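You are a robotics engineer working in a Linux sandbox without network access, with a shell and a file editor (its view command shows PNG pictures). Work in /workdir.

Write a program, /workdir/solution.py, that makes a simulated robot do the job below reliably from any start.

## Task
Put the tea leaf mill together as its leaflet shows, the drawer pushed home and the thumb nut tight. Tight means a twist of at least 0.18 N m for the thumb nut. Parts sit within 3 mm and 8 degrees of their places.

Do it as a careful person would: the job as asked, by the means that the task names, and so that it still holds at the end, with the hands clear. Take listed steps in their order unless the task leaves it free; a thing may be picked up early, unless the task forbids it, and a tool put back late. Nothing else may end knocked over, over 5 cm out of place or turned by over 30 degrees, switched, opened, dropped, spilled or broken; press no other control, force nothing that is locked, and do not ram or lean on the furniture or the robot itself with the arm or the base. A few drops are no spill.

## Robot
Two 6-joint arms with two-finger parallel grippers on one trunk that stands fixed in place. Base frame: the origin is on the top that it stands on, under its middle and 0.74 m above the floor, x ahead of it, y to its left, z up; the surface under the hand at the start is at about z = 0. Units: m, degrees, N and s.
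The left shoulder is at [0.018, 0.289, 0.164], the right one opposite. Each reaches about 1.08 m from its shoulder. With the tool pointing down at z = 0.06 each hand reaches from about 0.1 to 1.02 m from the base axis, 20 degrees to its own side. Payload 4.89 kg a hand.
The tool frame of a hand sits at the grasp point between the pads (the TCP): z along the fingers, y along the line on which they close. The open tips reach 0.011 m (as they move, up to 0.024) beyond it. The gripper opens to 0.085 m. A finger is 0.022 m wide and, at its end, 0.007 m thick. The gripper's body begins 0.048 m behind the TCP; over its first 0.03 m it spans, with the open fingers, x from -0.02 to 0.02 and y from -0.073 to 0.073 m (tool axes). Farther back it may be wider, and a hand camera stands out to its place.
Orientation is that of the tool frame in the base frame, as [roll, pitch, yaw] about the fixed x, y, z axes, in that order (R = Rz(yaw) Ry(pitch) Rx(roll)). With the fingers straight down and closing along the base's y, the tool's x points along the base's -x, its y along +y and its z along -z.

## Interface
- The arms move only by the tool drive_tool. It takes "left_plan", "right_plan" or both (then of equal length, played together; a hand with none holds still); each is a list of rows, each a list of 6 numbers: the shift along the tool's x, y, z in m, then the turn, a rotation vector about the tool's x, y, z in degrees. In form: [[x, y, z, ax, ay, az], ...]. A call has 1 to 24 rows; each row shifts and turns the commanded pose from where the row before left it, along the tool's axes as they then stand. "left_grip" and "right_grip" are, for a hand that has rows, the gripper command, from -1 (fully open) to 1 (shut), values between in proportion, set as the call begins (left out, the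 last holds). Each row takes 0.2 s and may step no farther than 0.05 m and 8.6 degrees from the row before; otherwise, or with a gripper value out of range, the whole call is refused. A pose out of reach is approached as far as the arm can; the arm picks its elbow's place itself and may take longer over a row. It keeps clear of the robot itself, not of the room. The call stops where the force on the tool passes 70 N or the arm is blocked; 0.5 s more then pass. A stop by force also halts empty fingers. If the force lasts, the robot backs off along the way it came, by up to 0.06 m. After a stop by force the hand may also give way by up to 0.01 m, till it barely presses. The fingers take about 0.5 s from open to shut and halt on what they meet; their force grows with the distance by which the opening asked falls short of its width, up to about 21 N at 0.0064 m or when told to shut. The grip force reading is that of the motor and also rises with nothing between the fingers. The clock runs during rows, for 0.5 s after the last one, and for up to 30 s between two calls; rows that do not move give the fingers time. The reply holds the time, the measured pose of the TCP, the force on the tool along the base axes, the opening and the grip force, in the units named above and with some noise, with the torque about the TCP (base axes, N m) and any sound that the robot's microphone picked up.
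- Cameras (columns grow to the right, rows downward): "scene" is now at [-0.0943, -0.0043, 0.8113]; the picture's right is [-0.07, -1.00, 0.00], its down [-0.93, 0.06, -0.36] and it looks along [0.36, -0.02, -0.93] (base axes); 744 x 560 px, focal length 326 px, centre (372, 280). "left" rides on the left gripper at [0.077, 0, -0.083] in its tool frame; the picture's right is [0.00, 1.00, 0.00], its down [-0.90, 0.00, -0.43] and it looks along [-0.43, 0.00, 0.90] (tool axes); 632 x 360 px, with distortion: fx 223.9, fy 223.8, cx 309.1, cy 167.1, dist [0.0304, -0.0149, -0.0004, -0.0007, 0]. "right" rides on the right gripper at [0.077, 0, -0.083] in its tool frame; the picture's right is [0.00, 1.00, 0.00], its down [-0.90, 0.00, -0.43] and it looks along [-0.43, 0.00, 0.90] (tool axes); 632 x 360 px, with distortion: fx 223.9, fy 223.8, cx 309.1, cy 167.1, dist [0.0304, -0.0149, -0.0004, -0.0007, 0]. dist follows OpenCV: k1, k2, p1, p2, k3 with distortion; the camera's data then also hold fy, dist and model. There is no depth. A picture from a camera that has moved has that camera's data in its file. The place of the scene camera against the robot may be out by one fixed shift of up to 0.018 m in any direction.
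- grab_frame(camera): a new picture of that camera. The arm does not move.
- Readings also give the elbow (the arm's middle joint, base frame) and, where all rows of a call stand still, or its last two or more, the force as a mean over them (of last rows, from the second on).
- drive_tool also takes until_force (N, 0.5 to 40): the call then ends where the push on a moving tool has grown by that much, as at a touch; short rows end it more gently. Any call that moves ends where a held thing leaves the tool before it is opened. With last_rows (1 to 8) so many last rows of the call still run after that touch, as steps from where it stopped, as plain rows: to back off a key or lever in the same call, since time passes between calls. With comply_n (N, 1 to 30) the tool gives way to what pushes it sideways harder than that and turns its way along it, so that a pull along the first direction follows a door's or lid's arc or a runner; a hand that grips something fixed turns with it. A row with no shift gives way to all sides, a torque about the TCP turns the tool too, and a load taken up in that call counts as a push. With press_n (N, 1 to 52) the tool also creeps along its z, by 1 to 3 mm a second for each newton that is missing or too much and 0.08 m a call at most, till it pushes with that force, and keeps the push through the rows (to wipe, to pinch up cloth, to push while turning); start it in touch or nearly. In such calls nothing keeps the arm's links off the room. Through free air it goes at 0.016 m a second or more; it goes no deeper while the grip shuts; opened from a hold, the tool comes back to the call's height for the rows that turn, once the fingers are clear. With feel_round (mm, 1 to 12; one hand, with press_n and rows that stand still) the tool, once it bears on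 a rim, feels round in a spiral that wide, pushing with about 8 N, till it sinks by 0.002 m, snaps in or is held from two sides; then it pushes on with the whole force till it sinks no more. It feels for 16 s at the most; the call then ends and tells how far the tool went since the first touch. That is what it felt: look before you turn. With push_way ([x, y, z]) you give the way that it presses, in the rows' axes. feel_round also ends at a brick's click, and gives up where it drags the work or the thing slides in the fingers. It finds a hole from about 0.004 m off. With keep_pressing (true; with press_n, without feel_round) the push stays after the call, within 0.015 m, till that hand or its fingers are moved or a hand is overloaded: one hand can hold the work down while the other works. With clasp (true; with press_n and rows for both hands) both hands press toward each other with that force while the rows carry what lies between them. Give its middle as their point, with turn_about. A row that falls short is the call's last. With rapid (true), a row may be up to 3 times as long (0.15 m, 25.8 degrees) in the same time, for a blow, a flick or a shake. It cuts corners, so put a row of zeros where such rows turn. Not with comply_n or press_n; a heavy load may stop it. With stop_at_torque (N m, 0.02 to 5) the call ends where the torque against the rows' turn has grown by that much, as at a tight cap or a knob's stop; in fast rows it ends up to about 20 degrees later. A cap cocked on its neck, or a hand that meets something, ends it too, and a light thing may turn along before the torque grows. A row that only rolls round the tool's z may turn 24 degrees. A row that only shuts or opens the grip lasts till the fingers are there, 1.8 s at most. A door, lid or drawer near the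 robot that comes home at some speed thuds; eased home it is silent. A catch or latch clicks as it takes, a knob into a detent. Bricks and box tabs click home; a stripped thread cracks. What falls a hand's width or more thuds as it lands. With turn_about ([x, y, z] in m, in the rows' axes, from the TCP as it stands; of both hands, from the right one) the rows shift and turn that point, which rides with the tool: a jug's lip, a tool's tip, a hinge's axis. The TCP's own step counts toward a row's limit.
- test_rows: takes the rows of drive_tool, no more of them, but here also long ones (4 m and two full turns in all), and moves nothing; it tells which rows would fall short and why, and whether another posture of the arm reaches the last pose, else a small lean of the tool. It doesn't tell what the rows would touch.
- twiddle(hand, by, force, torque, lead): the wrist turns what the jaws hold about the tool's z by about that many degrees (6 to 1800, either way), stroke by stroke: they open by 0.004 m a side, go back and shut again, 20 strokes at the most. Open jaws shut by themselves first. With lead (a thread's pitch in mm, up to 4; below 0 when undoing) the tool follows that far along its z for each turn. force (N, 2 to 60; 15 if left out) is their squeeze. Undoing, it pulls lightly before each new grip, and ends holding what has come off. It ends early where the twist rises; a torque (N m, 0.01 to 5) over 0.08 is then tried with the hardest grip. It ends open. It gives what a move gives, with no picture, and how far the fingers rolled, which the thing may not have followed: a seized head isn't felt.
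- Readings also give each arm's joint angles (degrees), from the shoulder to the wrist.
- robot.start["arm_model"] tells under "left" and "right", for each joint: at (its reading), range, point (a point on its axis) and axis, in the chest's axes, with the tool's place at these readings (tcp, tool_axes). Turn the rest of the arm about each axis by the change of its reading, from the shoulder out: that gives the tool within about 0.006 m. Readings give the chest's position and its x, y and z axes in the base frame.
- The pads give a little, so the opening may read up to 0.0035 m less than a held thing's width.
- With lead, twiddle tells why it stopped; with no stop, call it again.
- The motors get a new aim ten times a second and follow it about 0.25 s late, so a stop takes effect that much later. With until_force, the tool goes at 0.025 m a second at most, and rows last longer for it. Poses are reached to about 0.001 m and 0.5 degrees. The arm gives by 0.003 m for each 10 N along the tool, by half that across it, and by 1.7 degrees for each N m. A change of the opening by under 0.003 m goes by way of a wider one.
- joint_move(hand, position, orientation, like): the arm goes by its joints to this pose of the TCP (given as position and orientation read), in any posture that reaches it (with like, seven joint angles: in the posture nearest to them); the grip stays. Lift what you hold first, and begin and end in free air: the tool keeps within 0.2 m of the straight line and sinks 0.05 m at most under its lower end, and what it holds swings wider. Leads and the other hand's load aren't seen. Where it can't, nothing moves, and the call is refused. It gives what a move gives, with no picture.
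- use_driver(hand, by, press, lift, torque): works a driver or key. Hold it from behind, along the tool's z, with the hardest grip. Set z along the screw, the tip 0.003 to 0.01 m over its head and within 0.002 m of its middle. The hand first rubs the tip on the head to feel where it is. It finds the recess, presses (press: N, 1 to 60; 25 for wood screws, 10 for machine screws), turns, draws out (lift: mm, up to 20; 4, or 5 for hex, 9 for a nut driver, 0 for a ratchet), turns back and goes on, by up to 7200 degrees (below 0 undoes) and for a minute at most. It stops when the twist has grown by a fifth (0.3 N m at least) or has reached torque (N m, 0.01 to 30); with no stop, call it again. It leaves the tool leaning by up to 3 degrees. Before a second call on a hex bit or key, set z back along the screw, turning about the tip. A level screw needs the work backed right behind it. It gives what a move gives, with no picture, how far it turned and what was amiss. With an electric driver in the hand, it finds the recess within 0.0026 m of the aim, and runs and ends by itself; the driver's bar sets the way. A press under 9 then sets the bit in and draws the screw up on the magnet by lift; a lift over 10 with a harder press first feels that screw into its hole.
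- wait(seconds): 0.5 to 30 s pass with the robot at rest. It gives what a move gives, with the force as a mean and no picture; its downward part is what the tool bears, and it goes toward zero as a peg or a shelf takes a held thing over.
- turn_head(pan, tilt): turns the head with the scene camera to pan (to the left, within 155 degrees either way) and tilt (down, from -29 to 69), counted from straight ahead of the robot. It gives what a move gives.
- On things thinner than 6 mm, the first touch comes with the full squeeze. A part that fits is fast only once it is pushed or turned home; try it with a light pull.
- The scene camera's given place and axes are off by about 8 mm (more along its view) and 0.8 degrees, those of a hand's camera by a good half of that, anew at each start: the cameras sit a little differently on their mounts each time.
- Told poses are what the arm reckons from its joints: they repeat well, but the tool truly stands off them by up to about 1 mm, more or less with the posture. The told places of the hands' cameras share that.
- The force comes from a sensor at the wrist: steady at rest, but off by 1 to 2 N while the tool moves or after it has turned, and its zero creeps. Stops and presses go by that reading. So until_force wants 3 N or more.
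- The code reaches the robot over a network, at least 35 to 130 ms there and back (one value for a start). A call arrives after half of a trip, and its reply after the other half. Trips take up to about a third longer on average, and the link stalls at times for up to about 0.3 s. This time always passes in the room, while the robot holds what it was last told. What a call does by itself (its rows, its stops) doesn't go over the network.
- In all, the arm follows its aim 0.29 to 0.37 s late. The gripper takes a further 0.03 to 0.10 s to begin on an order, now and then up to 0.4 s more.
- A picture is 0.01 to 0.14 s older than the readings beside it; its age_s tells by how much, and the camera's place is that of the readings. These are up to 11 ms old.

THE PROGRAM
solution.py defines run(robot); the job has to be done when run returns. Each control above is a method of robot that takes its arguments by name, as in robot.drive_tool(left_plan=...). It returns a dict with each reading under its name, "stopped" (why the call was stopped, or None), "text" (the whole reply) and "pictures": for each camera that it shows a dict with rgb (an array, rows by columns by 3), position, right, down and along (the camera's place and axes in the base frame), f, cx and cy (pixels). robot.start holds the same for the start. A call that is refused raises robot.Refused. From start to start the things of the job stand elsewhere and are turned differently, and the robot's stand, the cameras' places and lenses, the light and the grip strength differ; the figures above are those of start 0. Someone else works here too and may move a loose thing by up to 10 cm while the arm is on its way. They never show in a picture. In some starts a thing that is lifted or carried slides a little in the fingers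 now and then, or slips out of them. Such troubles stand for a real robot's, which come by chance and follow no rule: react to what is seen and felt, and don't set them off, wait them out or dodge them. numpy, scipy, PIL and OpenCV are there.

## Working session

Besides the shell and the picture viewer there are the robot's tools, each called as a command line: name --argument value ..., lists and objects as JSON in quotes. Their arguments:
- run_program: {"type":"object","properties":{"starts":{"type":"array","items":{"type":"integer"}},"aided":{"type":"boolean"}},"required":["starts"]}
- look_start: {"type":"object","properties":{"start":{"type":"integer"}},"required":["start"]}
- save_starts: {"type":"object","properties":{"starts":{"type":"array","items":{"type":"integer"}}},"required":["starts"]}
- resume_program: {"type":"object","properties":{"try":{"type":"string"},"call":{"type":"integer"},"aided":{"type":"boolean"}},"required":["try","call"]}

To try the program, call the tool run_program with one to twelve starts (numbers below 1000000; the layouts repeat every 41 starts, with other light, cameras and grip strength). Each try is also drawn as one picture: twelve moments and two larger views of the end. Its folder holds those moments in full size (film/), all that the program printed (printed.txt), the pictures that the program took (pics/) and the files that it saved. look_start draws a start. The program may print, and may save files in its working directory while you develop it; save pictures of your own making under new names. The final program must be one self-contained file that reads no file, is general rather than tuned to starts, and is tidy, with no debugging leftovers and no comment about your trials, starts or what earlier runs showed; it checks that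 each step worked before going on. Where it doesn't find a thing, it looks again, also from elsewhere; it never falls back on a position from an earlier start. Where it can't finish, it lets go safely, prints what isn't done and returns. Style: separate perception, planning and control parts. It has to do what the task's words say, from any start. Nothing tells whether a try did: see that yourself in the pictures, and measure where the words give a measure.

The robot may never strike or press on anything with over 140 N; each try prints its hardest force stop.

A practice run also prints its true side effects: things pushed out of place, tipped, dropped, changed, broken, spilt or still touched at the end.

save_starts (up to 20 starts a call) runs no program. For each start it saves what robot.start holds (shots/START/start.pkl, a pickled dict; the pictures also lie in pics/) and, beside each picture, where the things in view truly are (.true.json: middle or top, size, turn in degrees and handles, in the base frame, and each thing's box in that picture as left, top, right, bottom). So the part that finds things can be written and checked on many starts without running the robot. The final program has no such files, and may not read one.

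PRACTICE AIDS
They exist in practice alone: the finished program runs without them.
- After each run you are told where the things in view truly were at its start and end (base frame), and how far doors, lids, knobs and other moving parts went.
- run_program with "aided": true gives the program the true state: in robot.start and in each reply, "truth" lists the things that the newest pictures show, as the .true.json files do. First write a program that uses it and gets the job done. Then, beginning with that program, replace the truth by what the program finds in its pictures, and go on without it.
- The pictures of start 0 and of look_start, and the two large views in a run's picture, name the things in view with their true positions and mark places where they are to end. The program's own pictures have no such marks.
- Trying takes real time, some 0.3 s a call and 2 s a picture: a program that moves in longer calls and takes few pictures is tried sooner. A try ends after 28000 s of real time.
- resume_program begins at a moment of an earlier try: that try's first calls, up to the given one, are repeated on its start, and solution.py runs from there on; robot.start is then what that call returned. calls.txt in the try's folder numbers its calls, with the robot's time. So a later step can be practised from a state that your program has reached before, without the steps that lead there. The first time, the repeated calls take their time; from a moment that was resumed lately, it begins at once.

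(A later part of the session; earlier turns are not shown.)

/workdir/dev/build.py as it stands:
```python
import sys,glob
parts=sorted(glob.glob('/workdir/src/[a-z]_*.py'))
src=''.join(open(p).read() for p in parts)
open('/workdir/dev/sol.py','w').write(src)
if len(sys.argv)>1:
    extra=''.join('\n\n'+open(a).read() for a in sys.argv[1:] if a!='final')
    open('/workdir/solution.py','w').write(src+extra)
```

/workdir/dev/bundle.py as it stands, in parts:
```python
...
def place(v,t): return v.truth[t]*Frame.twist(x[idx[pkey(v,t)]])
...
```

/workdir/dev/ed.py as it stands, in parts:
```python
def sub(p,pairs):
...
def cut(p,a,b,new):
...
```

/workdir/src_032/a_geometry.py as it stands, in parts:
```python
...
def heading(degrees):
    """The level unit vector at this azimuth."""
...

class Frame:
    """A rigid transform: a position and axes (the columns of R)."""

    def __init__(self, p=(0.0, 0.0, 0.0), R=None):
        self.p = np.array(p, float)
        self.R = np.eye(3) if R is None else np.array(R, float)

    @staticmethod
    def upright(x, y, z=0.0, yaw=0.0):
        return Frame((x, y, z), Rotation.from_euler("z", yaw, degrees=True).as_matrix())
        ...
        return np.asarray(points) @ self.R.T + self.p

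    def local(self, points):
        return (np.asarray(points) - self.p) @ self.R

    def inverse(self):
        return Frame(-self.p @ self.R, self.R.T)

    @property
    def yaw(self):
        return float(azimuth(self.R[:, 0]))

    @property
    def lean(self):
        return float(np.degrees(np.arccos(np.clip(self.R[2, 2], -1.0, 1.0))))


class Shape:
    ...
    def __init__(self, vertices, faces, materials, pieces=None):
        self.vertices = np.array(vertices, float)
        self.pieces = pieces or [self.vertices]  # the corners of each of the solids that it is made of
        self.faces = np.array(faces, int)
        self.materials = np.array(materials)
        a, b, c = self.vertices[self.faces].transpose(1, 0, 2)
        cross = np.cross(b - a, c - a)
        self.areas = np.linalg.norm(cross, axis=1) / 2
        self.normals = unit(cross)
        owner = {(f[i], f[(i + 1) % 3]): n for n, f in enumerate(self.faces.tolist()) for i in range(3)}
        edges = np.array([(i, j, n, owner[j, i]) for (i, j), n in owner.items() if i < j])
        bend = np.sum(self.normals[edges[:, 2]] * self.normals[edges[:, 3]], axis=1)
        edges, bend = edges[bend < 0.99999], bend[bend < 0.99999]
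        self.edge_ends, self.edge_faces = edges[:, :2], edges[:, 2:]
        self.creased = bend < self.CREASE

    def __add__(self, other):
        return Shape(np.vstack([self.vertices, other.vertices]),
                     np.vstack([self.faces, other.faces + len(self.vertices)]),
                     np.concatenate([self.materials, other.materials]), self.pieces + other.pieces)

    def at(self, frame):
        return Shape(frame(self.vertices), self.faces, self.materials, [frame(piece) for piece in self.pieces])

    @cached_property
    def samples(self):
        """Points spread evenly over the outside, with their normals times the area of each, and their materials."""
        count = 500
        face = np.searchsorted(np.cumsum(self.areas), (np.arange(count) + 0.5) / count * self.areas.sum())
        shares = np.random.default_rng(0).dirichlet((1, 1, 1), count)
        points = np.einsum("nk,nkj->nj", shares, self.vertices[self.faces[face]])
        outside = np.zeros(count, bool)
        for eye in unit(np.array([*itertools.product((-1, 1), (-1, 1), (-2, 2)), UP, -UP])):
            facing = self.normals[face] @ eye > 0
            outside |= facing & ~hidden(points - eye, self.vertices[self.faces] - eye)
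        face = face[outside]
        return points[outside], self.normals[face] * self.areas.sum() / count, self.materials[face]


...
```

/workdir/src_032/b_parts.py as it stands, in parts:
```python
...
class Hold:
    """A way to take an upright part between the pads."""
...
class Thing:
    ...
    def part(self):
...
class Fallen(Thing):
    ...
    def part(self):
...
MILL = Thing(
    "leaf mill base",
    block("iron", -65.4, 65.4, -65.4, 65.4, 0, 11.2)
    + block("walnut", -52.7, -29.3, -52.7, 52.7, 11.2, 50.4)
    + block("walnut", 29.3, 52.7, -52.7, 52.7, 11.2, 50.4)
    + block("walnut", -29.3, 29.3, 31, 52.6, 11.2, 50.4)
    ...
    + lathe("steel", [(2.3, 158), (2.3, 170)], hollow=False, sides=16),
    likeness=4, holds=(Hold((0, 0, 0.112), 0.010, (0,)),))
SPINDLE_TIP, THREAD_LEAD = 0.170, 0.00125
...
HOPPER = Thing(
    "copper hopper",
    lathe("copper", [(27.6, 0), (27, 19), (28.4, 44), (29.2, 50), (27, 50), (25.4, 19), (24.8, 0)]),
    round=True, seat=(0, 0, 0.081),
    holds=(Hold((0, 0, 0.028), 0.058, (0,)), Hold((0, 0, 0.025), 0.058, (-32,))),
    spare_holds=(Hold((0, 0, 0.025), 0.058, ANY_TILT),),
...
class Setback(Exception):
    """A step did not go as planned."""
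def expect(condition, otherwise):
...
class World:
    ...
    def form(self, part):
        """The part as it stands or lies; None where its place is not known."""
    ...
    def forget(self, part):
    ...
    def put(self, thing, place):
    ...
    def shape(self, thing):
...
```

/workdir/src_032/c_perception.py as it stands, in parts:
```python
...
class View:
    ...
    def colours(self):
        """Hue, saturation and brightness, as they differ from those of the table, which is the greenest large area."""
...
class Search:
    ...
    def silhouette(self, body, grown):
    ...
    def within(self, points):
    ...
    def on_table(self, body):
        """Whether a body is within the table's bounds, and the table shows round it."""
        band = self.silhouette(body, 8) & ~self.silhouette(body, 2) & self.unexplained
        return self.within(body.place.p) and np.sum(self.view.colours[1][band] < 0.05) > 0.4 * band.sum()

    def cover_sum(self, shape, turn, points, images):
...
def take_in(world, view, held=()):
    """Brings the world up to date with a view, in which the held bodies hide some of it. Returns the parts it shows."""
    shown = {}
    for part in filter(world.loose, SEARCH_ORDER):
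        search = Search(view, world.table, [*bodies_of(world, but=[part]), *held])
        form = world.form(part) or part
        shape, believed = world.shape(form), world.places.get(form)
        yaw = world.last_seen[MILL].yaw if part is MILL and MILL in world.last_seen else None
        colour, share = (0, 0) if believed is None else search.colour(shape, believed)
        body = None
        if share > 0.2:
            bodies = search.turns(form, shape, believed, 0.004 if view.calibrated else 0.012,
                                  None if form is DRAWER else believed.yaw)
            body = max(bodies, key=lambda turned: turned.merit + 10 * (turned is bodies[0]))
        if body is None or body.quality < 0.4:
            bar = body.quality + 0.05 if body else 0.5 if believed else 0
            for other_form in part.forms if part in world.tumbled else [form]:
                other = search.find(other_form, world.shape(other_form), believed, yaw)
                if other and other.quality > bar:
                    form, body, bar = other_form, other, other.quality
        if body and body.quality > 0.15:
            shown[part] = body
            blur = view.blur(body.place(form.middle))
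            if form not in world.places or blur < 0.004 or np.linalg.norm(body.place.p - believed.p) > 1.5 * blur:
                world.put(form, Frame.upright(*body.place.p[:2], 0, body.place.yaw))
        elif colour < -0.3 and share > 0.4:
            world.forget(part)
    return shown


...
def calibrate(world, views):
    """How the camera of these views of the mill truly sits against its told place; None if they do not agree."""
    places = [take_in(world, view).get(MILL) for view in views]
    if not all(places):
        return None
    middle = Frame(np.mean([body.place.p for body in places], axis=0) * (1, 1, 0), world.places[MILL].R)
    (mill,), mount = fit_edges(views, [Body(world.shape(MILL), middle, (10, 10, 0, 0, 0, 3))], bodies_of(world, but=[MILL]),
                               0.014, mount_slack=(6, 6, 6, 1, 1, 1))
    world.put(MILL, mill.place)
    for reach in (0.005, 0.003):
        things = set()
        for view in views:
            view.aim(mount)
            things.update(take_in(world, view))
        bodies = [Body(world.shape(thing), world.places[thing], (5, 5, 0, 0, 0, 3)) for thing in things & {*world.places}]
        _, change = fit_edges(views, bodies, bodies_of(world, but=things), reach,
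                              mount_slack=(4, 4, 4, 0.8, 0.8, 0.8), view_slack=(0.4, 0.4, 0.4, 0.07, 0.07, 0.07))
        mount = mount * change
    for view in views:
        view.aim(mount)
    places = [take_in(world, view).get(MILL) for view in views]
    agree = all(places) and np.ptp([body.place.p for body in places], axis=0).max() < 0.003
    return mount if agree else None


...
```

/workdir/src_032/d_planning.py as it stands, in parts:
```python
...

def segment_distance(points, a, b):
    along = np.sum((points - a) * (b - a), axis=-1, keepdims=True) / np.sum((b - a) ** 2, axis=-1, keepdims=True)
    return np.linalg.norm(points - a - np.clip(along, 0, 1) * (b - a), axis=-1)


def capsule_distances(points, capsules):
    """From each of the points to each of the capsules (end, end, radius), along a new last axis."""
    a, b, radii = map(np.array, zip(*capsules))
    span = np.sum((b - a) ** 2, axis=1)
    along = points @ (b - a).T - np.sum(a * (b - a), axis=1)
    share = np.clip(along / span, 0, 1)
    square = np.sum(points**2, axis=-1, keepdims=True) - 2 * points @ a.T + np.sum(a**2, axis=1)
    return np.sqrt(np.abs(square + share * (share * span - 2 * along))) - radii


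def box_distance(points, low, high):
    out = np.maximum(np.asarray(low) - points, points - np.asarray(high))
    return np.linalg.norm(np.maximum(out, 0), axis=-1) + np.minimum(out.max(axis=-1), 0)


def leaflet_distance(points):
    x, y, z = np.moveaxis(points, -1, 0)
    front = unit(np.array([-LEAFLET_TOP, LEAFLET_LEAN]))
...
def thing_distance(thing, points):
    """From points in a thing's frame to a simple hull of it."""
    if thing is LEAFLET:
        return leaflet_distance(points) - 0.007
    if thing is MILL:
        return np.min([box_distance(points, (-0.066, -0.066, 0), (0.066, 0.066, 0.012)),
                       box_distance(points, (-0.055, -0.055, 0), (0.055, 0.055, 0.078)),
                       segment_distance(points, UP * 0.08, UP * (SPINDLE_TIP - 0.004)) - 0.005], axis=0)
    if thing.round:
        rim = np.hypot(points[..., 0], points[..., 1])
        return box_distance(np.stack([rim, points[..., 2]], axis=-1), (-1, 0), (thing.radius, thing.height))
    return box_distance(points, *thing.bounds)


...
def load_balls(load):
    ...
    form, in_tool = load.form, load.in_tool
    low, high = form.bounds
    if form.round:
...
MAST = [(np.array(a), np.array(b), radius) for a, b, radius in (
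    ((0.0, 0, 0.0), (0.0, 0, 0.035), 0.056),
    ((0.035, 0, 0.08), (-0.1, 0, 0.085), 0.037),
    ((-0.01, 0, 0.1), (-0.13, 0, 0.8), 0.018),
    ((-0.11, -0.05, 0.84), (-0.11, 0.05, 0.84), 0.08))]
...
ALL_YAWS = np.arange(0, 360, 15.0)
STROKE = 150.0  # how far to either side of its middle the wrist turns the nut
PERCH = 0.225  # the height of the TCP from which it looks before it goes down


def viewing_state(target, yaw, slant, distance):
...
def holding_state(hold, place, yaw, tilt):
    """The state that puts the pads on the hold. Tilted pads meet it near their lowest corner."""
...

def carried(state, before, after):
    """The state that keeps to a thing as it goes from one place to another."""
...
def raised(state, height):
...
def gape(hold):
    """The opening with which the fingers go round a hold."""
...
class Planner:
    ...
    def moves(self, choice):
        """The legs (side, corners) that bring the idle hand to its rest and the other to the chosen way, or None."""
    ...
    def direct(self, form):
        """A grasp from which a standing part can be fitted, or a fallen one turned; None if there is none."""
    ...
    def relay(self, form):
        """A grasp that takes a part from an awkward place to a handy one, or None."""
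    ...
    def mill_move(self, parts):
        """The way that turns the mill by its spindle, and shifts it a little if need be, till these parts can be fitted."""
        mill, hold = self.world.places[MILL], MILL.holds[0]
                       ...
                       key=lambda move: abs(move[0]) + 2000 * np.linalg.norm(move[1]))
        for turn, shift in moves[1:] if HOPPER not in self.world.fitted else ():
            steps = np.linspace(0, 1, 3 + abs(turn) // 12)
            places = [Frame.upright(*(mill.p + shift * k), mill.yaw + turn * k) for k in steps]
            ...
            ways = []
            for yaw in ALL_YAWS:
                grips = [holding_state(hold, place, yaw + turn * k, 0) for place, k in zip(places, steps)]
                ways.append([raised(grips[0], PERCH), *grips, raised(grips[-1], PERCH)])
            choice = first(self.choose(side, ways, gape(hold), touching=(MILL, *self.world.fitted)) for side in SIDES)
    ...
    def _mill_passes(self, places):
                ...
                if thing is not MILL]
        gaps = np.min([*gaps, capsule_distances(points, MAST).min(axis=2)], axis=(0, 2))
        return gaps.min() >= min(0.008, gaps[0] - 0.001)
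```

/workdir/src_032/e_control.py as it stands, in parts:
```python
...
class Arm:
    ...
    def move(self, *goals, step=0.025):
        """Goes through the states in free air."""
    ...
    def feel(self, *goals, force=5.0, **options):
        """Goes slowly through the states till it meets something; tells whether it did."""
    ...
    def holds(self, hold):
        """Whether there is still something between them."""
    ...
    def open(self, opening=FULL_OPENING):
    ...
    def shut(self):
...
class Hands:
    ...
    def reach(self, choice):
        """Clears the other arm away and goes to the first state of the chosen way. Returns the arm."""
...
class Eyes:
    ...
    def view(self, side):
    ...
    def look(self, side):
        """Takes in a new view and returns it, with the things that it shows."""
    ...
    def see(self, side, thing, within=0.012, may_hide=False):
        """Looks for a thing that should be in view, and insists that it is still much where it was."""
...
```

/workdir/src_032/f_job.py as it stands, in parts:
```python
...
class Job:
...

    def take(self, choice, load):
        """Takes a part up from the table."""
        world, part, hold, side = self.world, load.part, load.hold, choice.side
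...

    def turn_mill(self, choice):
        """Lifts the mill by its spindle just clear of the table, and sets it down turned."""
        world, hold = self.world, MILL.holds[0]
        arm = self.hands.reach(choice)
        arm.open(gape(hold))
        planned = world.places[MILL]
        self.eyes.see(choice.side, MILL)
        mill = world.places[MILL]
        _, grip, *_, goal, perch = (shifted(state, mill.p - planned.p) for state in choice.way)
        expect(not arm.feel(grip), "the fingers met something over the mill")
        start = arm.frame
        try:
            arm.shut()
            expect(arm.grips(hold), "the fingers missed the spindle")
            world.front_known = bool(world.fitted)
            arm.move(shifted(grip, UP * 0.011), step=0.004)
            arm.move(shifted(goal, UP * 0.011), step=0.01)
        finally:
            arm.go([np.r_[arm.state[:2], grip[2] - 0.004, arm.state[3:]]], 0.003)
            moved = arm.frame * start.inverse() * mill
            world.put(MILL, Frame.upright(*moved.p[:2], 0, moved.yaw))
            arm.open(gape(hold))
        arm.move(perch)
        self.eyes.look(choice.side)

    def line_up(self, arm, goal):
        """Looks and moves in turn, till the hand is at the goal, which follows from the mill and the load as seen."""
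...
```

View /workdir/m.png

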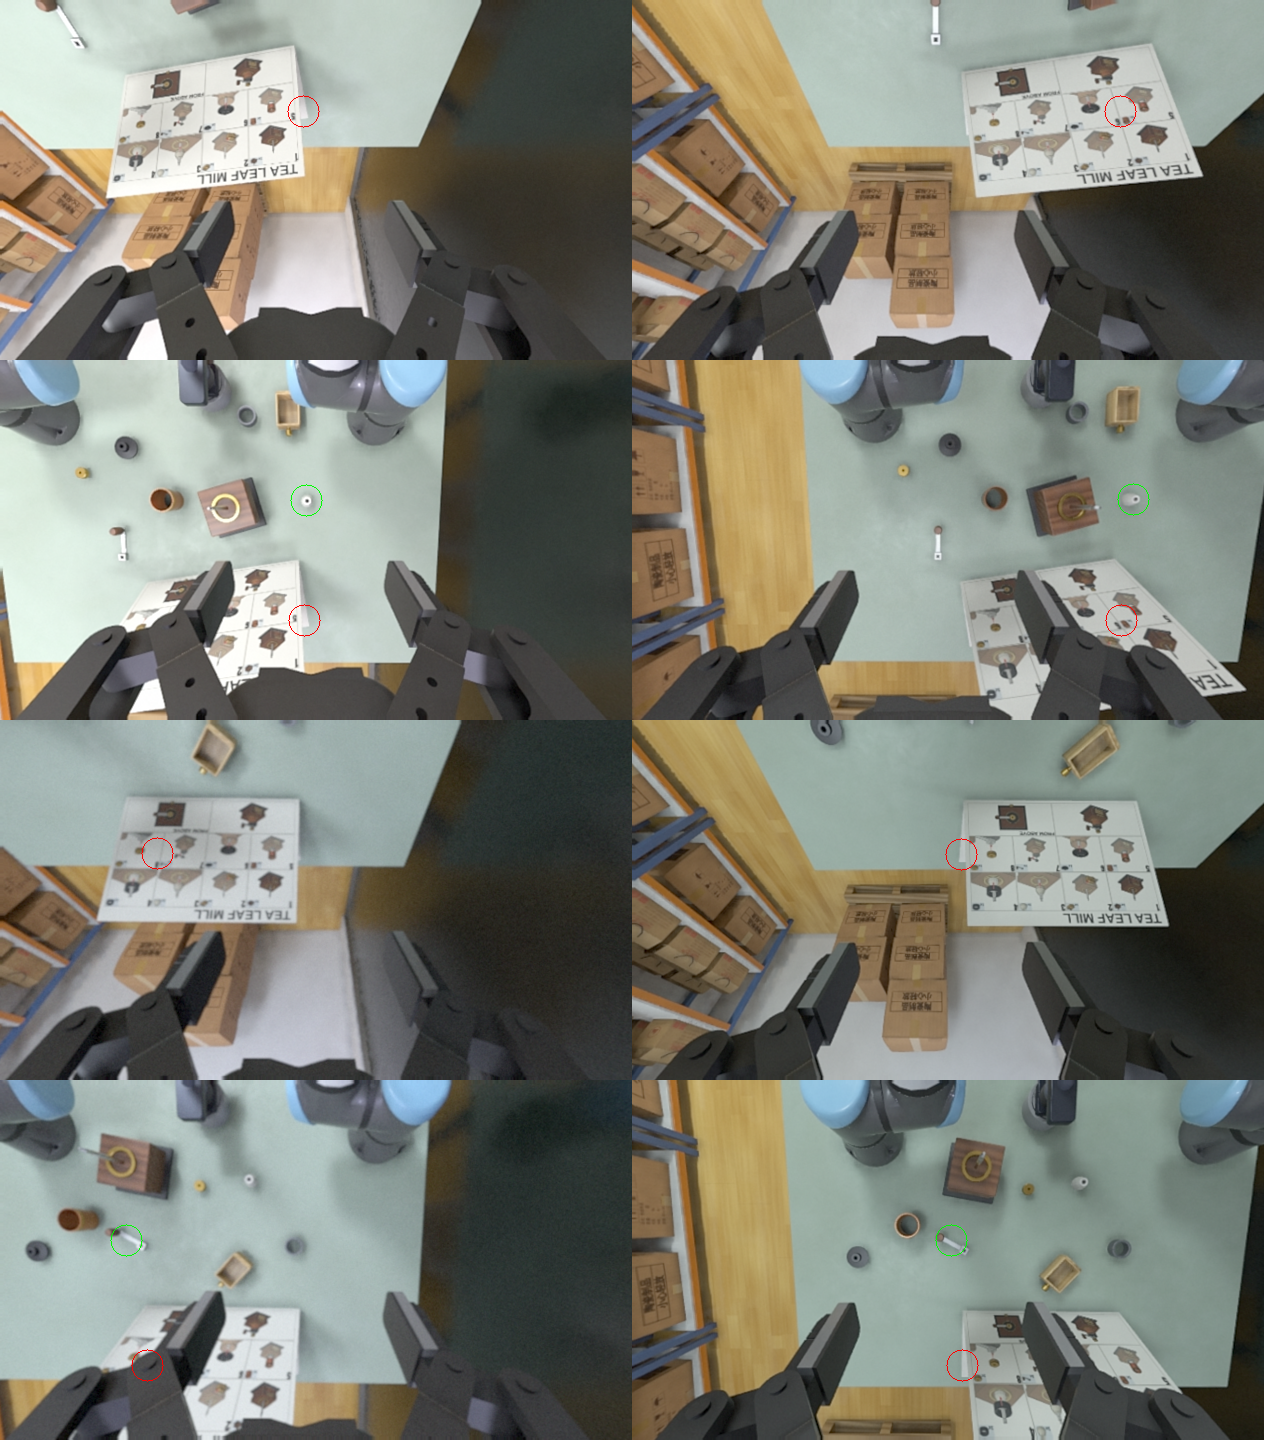

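```bash
cd /workdir && cat dev/ed.py && cat > /tmp/e1.py <<'EOF'
import sys; sys.path.insert(0,'/workdir/dev')
from ed import *
sub('src/b_parts.py',[("likeness=4, holds=(Hold((0, 0, 0.112), 0.010, (0,)),))","likeness=4, holds=(Hold((0, 0, 0.1485), 0.007, (0,), (0, 90, 180, 270)),))")])
sub('src/c_perception.py',[('''        """Whether a body is within the table's bounds, and the table shows round it."""
        band = self.silhouette(body, 8) & ~self.silhouette(body, 2) & self.unexplained
        return self.within(body.place.p) and np.sum(self.view.colours[1][band] < 0.05) > 0.4 * band.sum()
''','''        """Whether a body is within the table's bounds, where nothing else stands, and the table shows round it."""
        middle = body.place(body.shape.vertices.mean(axis=0))
        free = all(box_distance(other.place.local(middle), *other.shape.bounds) > 0.008 for other in self.known)
        band = self.silhouette(body, 8) & ~self.silhouette(body, 2) & self.unexplained
        return self.within(middle) and free and np.sum(self.view.colours[1][band] < 0.05) > 0.4 * band.sum()
''')])
sub('src/d_planning.py',[('''def segment_distance(points, a, b):
    along = np.sum((points - a) * (b - a), axis=-1, keepdims=True) / np.sum((b - a) ** 2, axis=-1, keepdims=True)
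    return np.linalg.norm(points - a - np.clip(along, 0, 1) * (b - a), axis=-1)


def capsule_distances(points, capsules):
    """From each of the points to each of the capsules (end, end, radius), along a new last axis."""
    a, b, radii = map(np.array, zip(*capsules))
    span = np.sum((b - a) ** 2, axis=1)
    along = points @ (b - a).T - np.sum(a * (b - a), axis=1)
    share = np.clip(along / span, 0, 1)
    square = np.sum(points**2, axis=-1, keepdims=True) - 2 * points @ a.T + np.sum(a**2, axis=1)
    return np.sqrt(np.abs(square + share * (share * span - 2 * along))) - radii


def box_distance(points, low, high):
    out = np.maximum(np.asarray(low) - points, points - np.asarray(high))
    return np.linalg.norm(np.maximum(out, 0), axis=-1) + np.minimum(out.max(axis=-1), 0)


''',''),
('''PERCH = 0.225  # the height of the TCP from which it looks before it goes down
''','''PERCH = 0.225  # the height of the TCP from which it looks before it goes down
STIR = 0.008  # the radius of the circles in which the mill is slid as it is turned
'''),
('''def carried(state, before, after):''','''def stirring(start, goal):
    """States that drag the mill along in small circles: while it slides, a light twist is enough to turn it."""
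    turn = goal[3] - start[3]
    way = np.linspace(start, goal, 8 * max(int(np.ceil(abs(turn) / 8)), 2) + 1)
    way[1:-1, :3] += STIR * heading(np.copysign(45, turn) * np.arange(1, len(way) - 1))
    return way[1:]


def carried(state, before, after):'''),
('''        """The way that turns the mill by its spindle, and shifts it a little if need be, till these parts can be fitted."""''',
 '''        """The way that turns the mill by its square shank, and shifts it if need be, till these parts can be fitted."""'''),
('''        for turn, shift in moves[1:] if HOPPER not in self.world.fitted else ():
''','''        for turn, shift in moves[1:]:
'''),
('''            for yaw in ALL_YAWS:
                grips = [holding_state(hold, place, yaw + turn * k, 0) for place, k in zip(places, steps)]
''','''            for yaw in hold.yaws:
                grips = [holding_state(hold, place, mill.yaw + yaw + turn * k, 0) for place, k in zip(places, steps)]
'''),
('''        gaps = np.min([*gaps, capsule_distances(points, MAST).min(axis=2)], axis=(0, 2))
        return gaps.min() >= min(0.008, gaps[0] - 0.001)''','''        feet = [(linkage.base * (1, 1, 0), linkage.base, 0.075) for linkage in self.linkages.values()]
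        gaps = np.min([*gaps, capsule_distances(points, MAST + feet).min(axis=2)], axis=(0, 2))
        return gaps.min() >= min(STIR + 0.008, gaps[0] - 0.001)''')])
sub('src/a_geometry.py',[('''class Frame:
''','''def segment_distance(points, a, b):
    along = np.sum((points - a) * (b - a), axis=-1, keepdims=True) / np.sum((b - a) ** 2, axis=-1, keepdims=True)
    return np.linalg.norm(points - a - np.clip(along, 0, 1) * (b - a), axis=-1)


def capsule_distances(points, capsules):
    """From each of the points to each of the capsules (end, end, radius), along a new last axis."""
    a, b, radii = map(np.array, zip(*capsules))
    span = np.sum((b - a) ** 2, axis=1)
    along = points @ (b - a).T - np.sum(a * (b - a), axis=1)
    share = np.clip(along / span, 0, 1)
    square = np.sum(points**2, axis=-1, keepdims=True) - 2 * points @ a.T + np.sum(a**2, axis=1)
    return np.sqrt(np.abs(square + share * (share * span - 2 * along))) - radii


def box_distance(points, low, high):
    out = np.maximum(np.asarray(low) - points, points - np.asarray(high))
    return np.linalg.norm(np.maximum(out, 0), axis=-1) + np.minimum(out.max(axis=-1), 0)


class Frame:
'''),
('''        self.faces = np.array(faces, int)
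''','''        self.bounds = self.vertices.min(axis=0), self.vertices.max(axis=0)
        self.faces = np.array(faces, int)
''')])
sub('src/b_parts.py',[('''    @cached_property
    def bounds(self):
        return self.shape.vertices.min(axis=0), self.shape.vertices.max(axis=0)

    @property
    def height(self):
        return float(self.bounds[1][2])

    @property
    def middle(self):
        return (self.bounds[0] + self.bounds[1]) / 2
''','''    @property
    def height(self):
        return float(self.shape.bounds[1][Z])

    @property
    def middle(self):
        return np.mean(self.shape.bounds, axis=0)
''')])
sub('src/d_planning.py',[("*thing.bounds)","*thing.shape.bounds)"),("low, high = form.bounds","low, high = form.shape.bounds")])
sub('src/e_control.py',[('''        for view in views:
            take_in(world, view)
''','''        for view in reversed(views):  # those that face the parts first
            take_in(world, view)
''')])
cut('src/f_job.py','    def turn_mill(self, choice):','    def line_up(','''    def turn_mill(self, choice):
        """Takes the mill by its square shank and works it round on the table."""
        world, hold = self.world, MILL.holds[0]
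        arm = self.hands.reach(choice)
        arm.open(gape(hold))
        planned = world.places[MILL]
        self.eyes.see(choice.side, MILL)
        mill = world.places[MILL]
        _, grip, *_, goal, _ = choice.way
        grip = carried(grip, planned, mill)
        expect(not arm.feel(grip), "the fingers met something over the mill")
        start = arm.frame
        try:
            arm.shut()
            expect(arm.grips(hold), "the fingers missed the spindle")
            world.front_known = bool(world.fitted)
            arm.move(*stirring(grip, goal), step=0.012)
        finally:
            moved = arm.frame * start.inverse() * mill
            world.put(MILL, Frame.upright(*moved.p[:2], 0, moved.yaw))
            arm.open(gape(hold))
        arm.move(raised(arm.state, PERCH))
        self.eyes.look(choice.side)

''')
sub('src/f_job.py',[('''            form = world.form(part)
            grasp = expect(planner.direct(form) or planner.relay(form), f"the {part.name} cannot be reached")
            if eyes.mounts[grasp.choice.side]:
                self.take(grasp.choice, grasp.load)
            else:
                eyes.calibrate(grasp.choice.side)
''','''            self.fetch(world.form(part))
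'''),
('''    def take(self, choice, load):
''','''    def fetch(self, form):
        grasp = self.planner.direct(form) or self.planner.relay(form)
        if not grasp:
            self.world.forget(form.part)
            raise Setback(f"the {form.name} cannot be reached where it seems to be")
        if self.eyes.mounts[grasp.choice.side]:
            self.take(grasp.choice, grasp.load)
        else:
            self.eyes.calibrate(grasp.choice.side)

    def take(self, choice, load):
''')])
EOF
python3 /tmp/e1.py && python3 dev/build.py && grep -n "\.bounds" dev/*.py | grep -v "^dev/sol" | head; cat dev/mock.py
```

```text
def sub(p,pairs):
    s=open(p).read()
    for a,b in pairs:
        assert s.count(a)==1,(p,a,s.count(a))
        s=s.replace(a,b)
    open(p,'w').write(s)
def cut(p,a,b,new):
    s=open(p).read(); i=s.index(a); j=s.index(b,i) if b else len(s); open(p,'w').write(s[:i]+new+s[j:])
"""Kinematic mock: runs Job with perfect perception, to test the planning. mock.py seed[f] starts (f: a part falls over)"""
import sol
from truth import *
import sys,time,traceback
class Refused(Exception): pass
def nm(t): return t.name.split()[-1]+('' if t is t.part else '(%s%d)'%('XYZ'[t.axis],t.angle))
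class Robot:
    Refused=Refused
    def __init__(s,n,seed):
        d=load(f'/workdir/shots/{n}/start.pkl'); s.r=d; s.start=s.r; s.T=true_world(shot_things(n)).places; s.wall=EDGES[n]+0.02; s.t=0; s.calls=0
        s.rng=np.random.default_rng(seed*100+n); s.seed=seed; s.held=None; s.ev=[]; s.F={t:t for t in (*SEARCH_ORDER,LEAFLET)}; s.cpu=0; s.last=time.process_time()
        for t in SEARCH_ORDER:
            if t not in s.T: s.T[t]=Frame.upright(0.4,-0.4); s.ev.append('made-up '+t.name)
    def shove(s,t,form=None):
        for _ in range(200):
            P=s.T[t]; Q=Frame.upright(*(P.p+heading(s.rng.uniform(0,360))*(s.rng.uniform(0,.08) if form else s.rng.uniform(.05,.1)))[:2],0,P.yaw+s.rng.uniform(-15,15)*(12 if form else 1)); pts=Q(np.vstack([(form or s.F[t]).shape.vertices,(form or s.F[t]).shape.samples[0]]))
            if min(thing_distance(s.F[o],p.local(pts)).min() for o,p in s.T.items() if o is not t)>0.01 and pts[:,0].min()>0.06 and pts[:,1].max()<s.wall-.06 and min(np.linalg.norm((pts-(0.018,y,0))[:,:2],axis=1).min() for y in(-.289,.289))>.1:
                s.T[t]=Q; s.F[t]=form or s.F[t]; s.ev.append(('FALL ' if form else 'shove ')+nm(s.F[t])); return
    def frame(s,h): return Frame(s.r[h+'_position'],Rotation.from_euler('xyz',s.r[h+'_orientation'],degrees=True).as_matrix())
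    def drive_tool(s,**k):
        s.cpu=max(s.cpu,time.process_time()-s.last)
        h='left' if 'left_plan' in k else 'right'; F=s.frame(h); s.calls+=1
        for row in k[h+'_plan']:
            assert np.linalg.norm(row[:3])<=.05 and np.linalg.norm(row[3:])<=(24 if not any(row[:5]) else 8.6),row
            F=F*Frame(row[:3],Rotation.from_rotvec(row[3:],degrees=True).as_matrix())
        s.t+=.7+.2*len(k[h+'_plan']); s.r=dict(s.r); s.r[h+'_position']=F.p; s.r[h+'_orientation']=Rotation.from_matrix(F.R).as_euler('xyz',degrees=True); s.r['stopped']='torque' if 'stop_at_torque' in k else None
        if s.held and s.held[0]==h:
            t=s.held[1]
            if t is s.faller and F.p[2]>0.1:
                s.faller=None; s.held=None; s.r[h+'_opening']=0.0; s.r['stopped']='left the tool'; s.shove(t,t.forms[1+s.rng.integers(len(t.falls))])
            else: s.T[t]=F*s.held[2]
        if h+'_grip' in k:
            g=k[h+'_grip']; s.r[h+'_opening']=float(np.interp(-g,[-1,-.6,-.3,0,.3,.6,1],[0.0,0.0177,0.0297,0.0423,0.0552,0.0683,0.085]))
            if g==1 and s.want:
                f,w,taken=s.want; t=f.part; s.want=None; H=F.inverse()*s.T[t]*s.F[t].inner*f.inner.inverse()
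                s.held=(h,t,taken if s.F[t].round else H); s.F[t]=f; s.r[h+'_opening']=w
            elif g<1 and s.held:
                t=s.held[1]; s.held=None
                if s.T[t].lean>2: s.ev.append('LEAN %.0f'%s.T[t].lean)
                s.T[t]=Frame.upright(*s.T[t].p[:2],0,s.T[t].yaw); s.F[t]=s.F[t].settled
        s.last=time.process_time()
        return s.r
    def test_rows(s,**k): return {'text':''}
    def twiddle(s,**k): return {**s.r,'stopped':'torque asked'}
class V:
    def __init__(s,frame): s.frame=frame
    def table_bounds(s): return np.array([[-.09,-.55],[.73,R.wall-.02]])
def _view(self,side): return V(self.hands.arms[side].frame*Frame(CAMERA_IN_TOOL,np.array([[0,1,0],[-.9,0,-.43],[-.43,0,.9]]).T))
def _take_in(world,view,held=()):
    shown={}
    def inview(t,P): q=view.frame.local(P(t.shape.samples[0])); return np.mean((q[:,2]>0)&(abs(q[:,0]/q[:,2])<1.3)&(abs(q[:,1]/q[:,2]-.06)<.8))>.3
    for t in filter(world.loose,SEARCH_ORDER):
        f=R.F[t]
        if inview(f,R.T[t]): world.put(f,R.T[t]); shown[t]=Body(f.shape,R.T[t])
        elif world.form(t) and inview(world.form(t),world.places[world.form(t)]): world.forget(t)
    return shown
sol.Eyes.view=_view; sol.take_in=_take_in; sol.follow_load=lambda v,l,o:None; sol.calibrate=lambda w,v:Frame(); sol.slot_signs=lambda v,m:0; sol.front_of=lambda s:0
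sol.find_leaflet=lambda v:R.T[LEAFLET]; sol.seat_check=lambda v,w,p:0.0 if p in w.fitted else np.inf; sol.attitude=lambda w,p,v:(R.F[p],R.T[p]) if v else None
sol.print=lambda *a:R.ev.append('!'+' '.join(map(str,a)).replace('Setback: ',''))
def wrapm(cls,name,f):
    g=getattr(cls,name)
    def h(self,*a,**k): f(self,*a,**k); return g(self,*a,**k)
    setattr(cls,name,h)
def _take(self,c,l):
    R.want=(l.form,l.hold.width,l.taken)
    if R.seed and l.part is R.when: R.when=None; R.shove(R.what)
    if c.side=='left' or not l.for_fitting or c.way[0][2]<.2 or c.rest[3]*LINKS[OTHER[c.side]].side<-10 and abs(c.rest-self.hands.arms[OTHER[c.side]].state).max()>.01: R.ev.append('%s:%s%s%s%s'%(nm(l.form),c.side[0],'' if l.for_fitting else ' relay t%d'%c.way[0][4],' low' if c.way[0][2]<.2 else '',' rest%d'%c.rest[3] if c.rest[3]*LINKS[OTHER[c.side]].side<-10 else ''))
def _turn(self,c): R.want=(MILL,.01,None); R.ev.append('turn %s %d'%(c.side[0],c.way[-1][3]-c.way[0][3]))
wrapm(Job,'take',_take); wrapm(Job,'turn_mill',_turn)
wrapm(Eyes,'seek',lambda s,t:R.ev.append('seek '+t.name.split()[-1]))
_m=load('/workdir/shots/0/start.pkl'); LINKS={h:Linkage(_m['arm_model'][h],np.array(_m['chest position'])) for h in SIDES}
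Job.SETBACKS=5
def one(n,seed,falls=False):
    global R
    R=Robot(n,seed); R.want=None; R.when=STEPS[R.rng.integers(7)] if R.rng.random()<.5 else DRAWER; R.what=MILL if R.rng.random()<.6 else R.when; t0=time.process_time()
    R.faller=STEPS[(n+seed)%7] if falls else None
    try: sol.run(R)
    except Exception: R.ev.append(traceback.format_exc()[-900:])
    print(n,'t%.0f c%d cpu%.0f/%.0f'%(R.t,R.calls,time.process_time()-t0,R.cpu),' | '.join(k if len(g)==1 else '%s x%d'%(k,len(g)) for k,g in((k,list(g)) for k,g in itertools.groupby(R.ev))),flush=True)
if __name__=='__main__':
    seed=int(sys.argv[1].rstrip('f'))
    for n in (range(sys.argv[2]=='odd',40,2) if sys.argv[2] in('odd','even') else map(int,sys.argv[2:])): one(n,seed,sys.argv[1][-1]=='f')
```

```bash
cd /workdir && sed -i 's/R.want=(MILL,.01,None)/R.want=(MILL,.007,None)/' dev/mock.py && grep -h "stir\|test" runs/036_start19/printed.txt | head -12 | cut -c1-200; export OMP_NUM_THREADS=1; (timeout 560 python3 dev/mock.py 1 even > /tmp/m1.txt &  timeout 560 python3 dev/mock.py 1 odd > /tmp/m2.txt; wait); cat /tmp/m1.txt /tmp/m2.txt | cut -c1-220
```

```text
test 0.1485 0 0.008 8 24 False
stir       t74.5 [370.  80. 172.  17.  -0.] F [2.3, -4.0, 1.0] [-0.21, 0.09, -0.07] o 0.0069
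stir       t76.9 [366.  75. 172.  24.   0.] F [6.5, 0.3, -0.3] [-0.14, 0.14, -0.02] o 0.0069
test 0.1485 0.004 0.008 12 -24 False
stir       t91.8 [368.  76. 175.   1.   0.] F [4.0, -0.1, -4.2] [0.11, -0.1, -0.01] o 0.0069
stir       t92.7 [368.  76. 175.   1.   0.] F [3.0, -2.5, 4.8] [0.08, -0.05, 0.0] o 0.0069
test 0.09 0.006 0.008 8 24 False
stir       t109.6 [372.  82. 131.  18.  -0.] F [2.4, -0.5, -10.3] [-0.03, 0.16, -0.02] o 0.0099
stir       t112.0 [368.  76. 134.  25.   0.] F [5.6, -0.8, 1.1] [-0.22, 0.13, -0.02] o 0.0097
test 0.1485 0.004 0.005 6 -24 False
stir       t127.4 [372.  74. 176.   3.   1.] F [0.4, 4.1, -1.7] [0.14, -0.08, 0.04] o 0.0069
stir       t131.5 [370.  78. 176.  -9.   1.] F [4.5, 1.8, 6.9] [0.2, -0.29, 0.03] o 0.0069
0 t380 c145 cpu20/15 shove base | drawer:r low rest-30 | turn r 25
2 t327 c130 cpu4/0 turn r 0 | drawer:r low rest-30 | shove hopper | !the copper hopper has moved
4 t347 c139 cpu8/1 shove drawer | !the powder drawer has moved | cone:r low rest-30 | crank:r relay t-32
6 t441 c161 cpu7/1 turn r 50 | shove base | drawer:r low rest-30 | !the leaf mill base has moved | drawer:l | nut:r relay t-32
8 t300 c117 cpu3/0 shove drawer | !the powder drawer has moved
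10 t419 c154 cpu7/1 turn r 25 | shove base | drawer:r relay t-32 | lid:r relay t-50 | crank:l
12 t355 c137 cpu5/1 turn r 25 | shove crank | !the mill crank has moved | nut:r relay t-50
14 t409 c151 cpu7/1 made-up copper hopper | turn r -25 | shove base | drawer:r relay t0 | nut:r relay t-32
16 t377 c139 cpu6/1 turn r -50 | drawer:r relay t-32 | shove hopper | !the copper hopper has moved
18 t411 c152 cpu12/2 made-up copper hopper | turn r 25 | shove drawer | drawer:r relay t0 low | !the powder drawer has moved | drawer:r relay t0 low | drawer:l
20 t395 c145 cpu23/18 shove base | drawer:l | turn r 50
22 t414 c155 cpu18/12 turn r -25 | shove base | drawer:l low | turn r -25
24 t398 c154 cpu6/1 turn r -50 | shove drawer | drawer:r relay t0 | !the powder drawer has moved | drawer:r relay t0 | ring:r rest-30
26 t397 c141 cpu6/1 shove base | drawer:r relay t0 | drawer:l
28 t353 c133 cpu6/1 turn r -50 | shove base | nut:l low rest30
30 t322 c122 cpu5/0 crank:l
32 t372 c141 cpu15/6 turn r -25 | drawer:l | shove cone | cone:r rest-30 | !the burr cone has moved
34 t471 c172 cpu57/47 turn r 0 | shove base | drawer:r low | !the leaf mill base has moved | turn r -80 | drawer:r low | crank:l low rest30 | nut:r relay t-32
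36 t366 c140 cpu6/1 cone:r low rest-30 | crank:r relay t0 rest-29 | nut:r relay t-50 rest-29
38 t344 c130 cpu4/0 turn r 80 | shove drawer | !the powder drawer has moved
1 t388 c144 cpu8/1 shove base | drawer:l | seek base | crank:r relay t0 | nut:l low rest30
3 t392 c144 cpu7/3 turn r 25 | shove base | drawer:r relay t0 low | drawer:l
5 t347 c132 cpu5/1 shove drawer | drawer:r low | !the powder drawer has moved | drawer:r low rest-30
7 t406 c151 cpu45/38 made-up hopper lid | made-up thumb nut | turn r -50 | shove base | turn r -25 | ring:r rest-30
9 t418 c154 cpu16/5 turn r -25 | shove drawer | drawer:l relay t-32 | !the powder drawer has moved | drawer:r low | nut:r relay t-50
11 t343 c126 cpu4/1 crank:l low
13 t362 c131 cpu4/0 turn r -50 | drawer:l
15 t419 c154 cpu39/9 turn r -25 | shove drawer | drawer:r relay t-32 | !the powder drawer has moved | drawer:r relay t0 | drawer:l | cone:r rest-30
17 t342 c132 cpu5/1 shove base | !something is in the way | drawer:r relay t0
19 t387 c148 cpu7/1 turn r 50 | shove drawer | drawer:r relay t0 | !the powder drawer has moved | turn r 49 | lid:r relay t-50
21 t508 c182 cpu35/24 made-up thumb nut | turn r -25 | shove base | drawer:r relay t0 | drawer:r low | !the leaf mill base has moved | turn r -50 | drawer:r relay t0 | drawer:l
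23 t408 c154 cpu6/1 shove base | drawer:l | !something is in the way | drawer:r relay t0 | drawer:l | cone:r low | crank:r relay t0
25 t444 c162 cpu10/3 turn r 25 | shove base | drawer:r relay t-20 | nut:l relay t-50
27 t379 c141 cpu6/1 drawer:r relay t0 | nut:r relay t-32
29 t402 c146 cpu6/1 made-up hopper lid | turn r 80 | shove cone | !the burr cone has moved | nut:l
31 t389 c143 cpu7/1 turn r -25 | shove drawer | !the powder drawer has moved | drawer:r low rest-30 | ring:l | nut:l
33 t419 c158 cpu37/31 turn r -25 | shove base | turn r 80 | nut:l low rest30
35 t399 c144 cpu6/1 turn r 25 | shove base | crank:l low
37 t421 c156 cpu21/15 turn r 25 | shove base | drawer:l relay t0 | turn r -25 | drawer:r low rest-30 | ring:l
39 t372 c141 cpu6/1 turn r 25 | drawer:l | nut:r relay t-32
```

```bash
cd /workdir && python3 dev/build.py dev/x_log.py && rm -rf src_037 && cp -r src src_037
```

```text
(no output)
```

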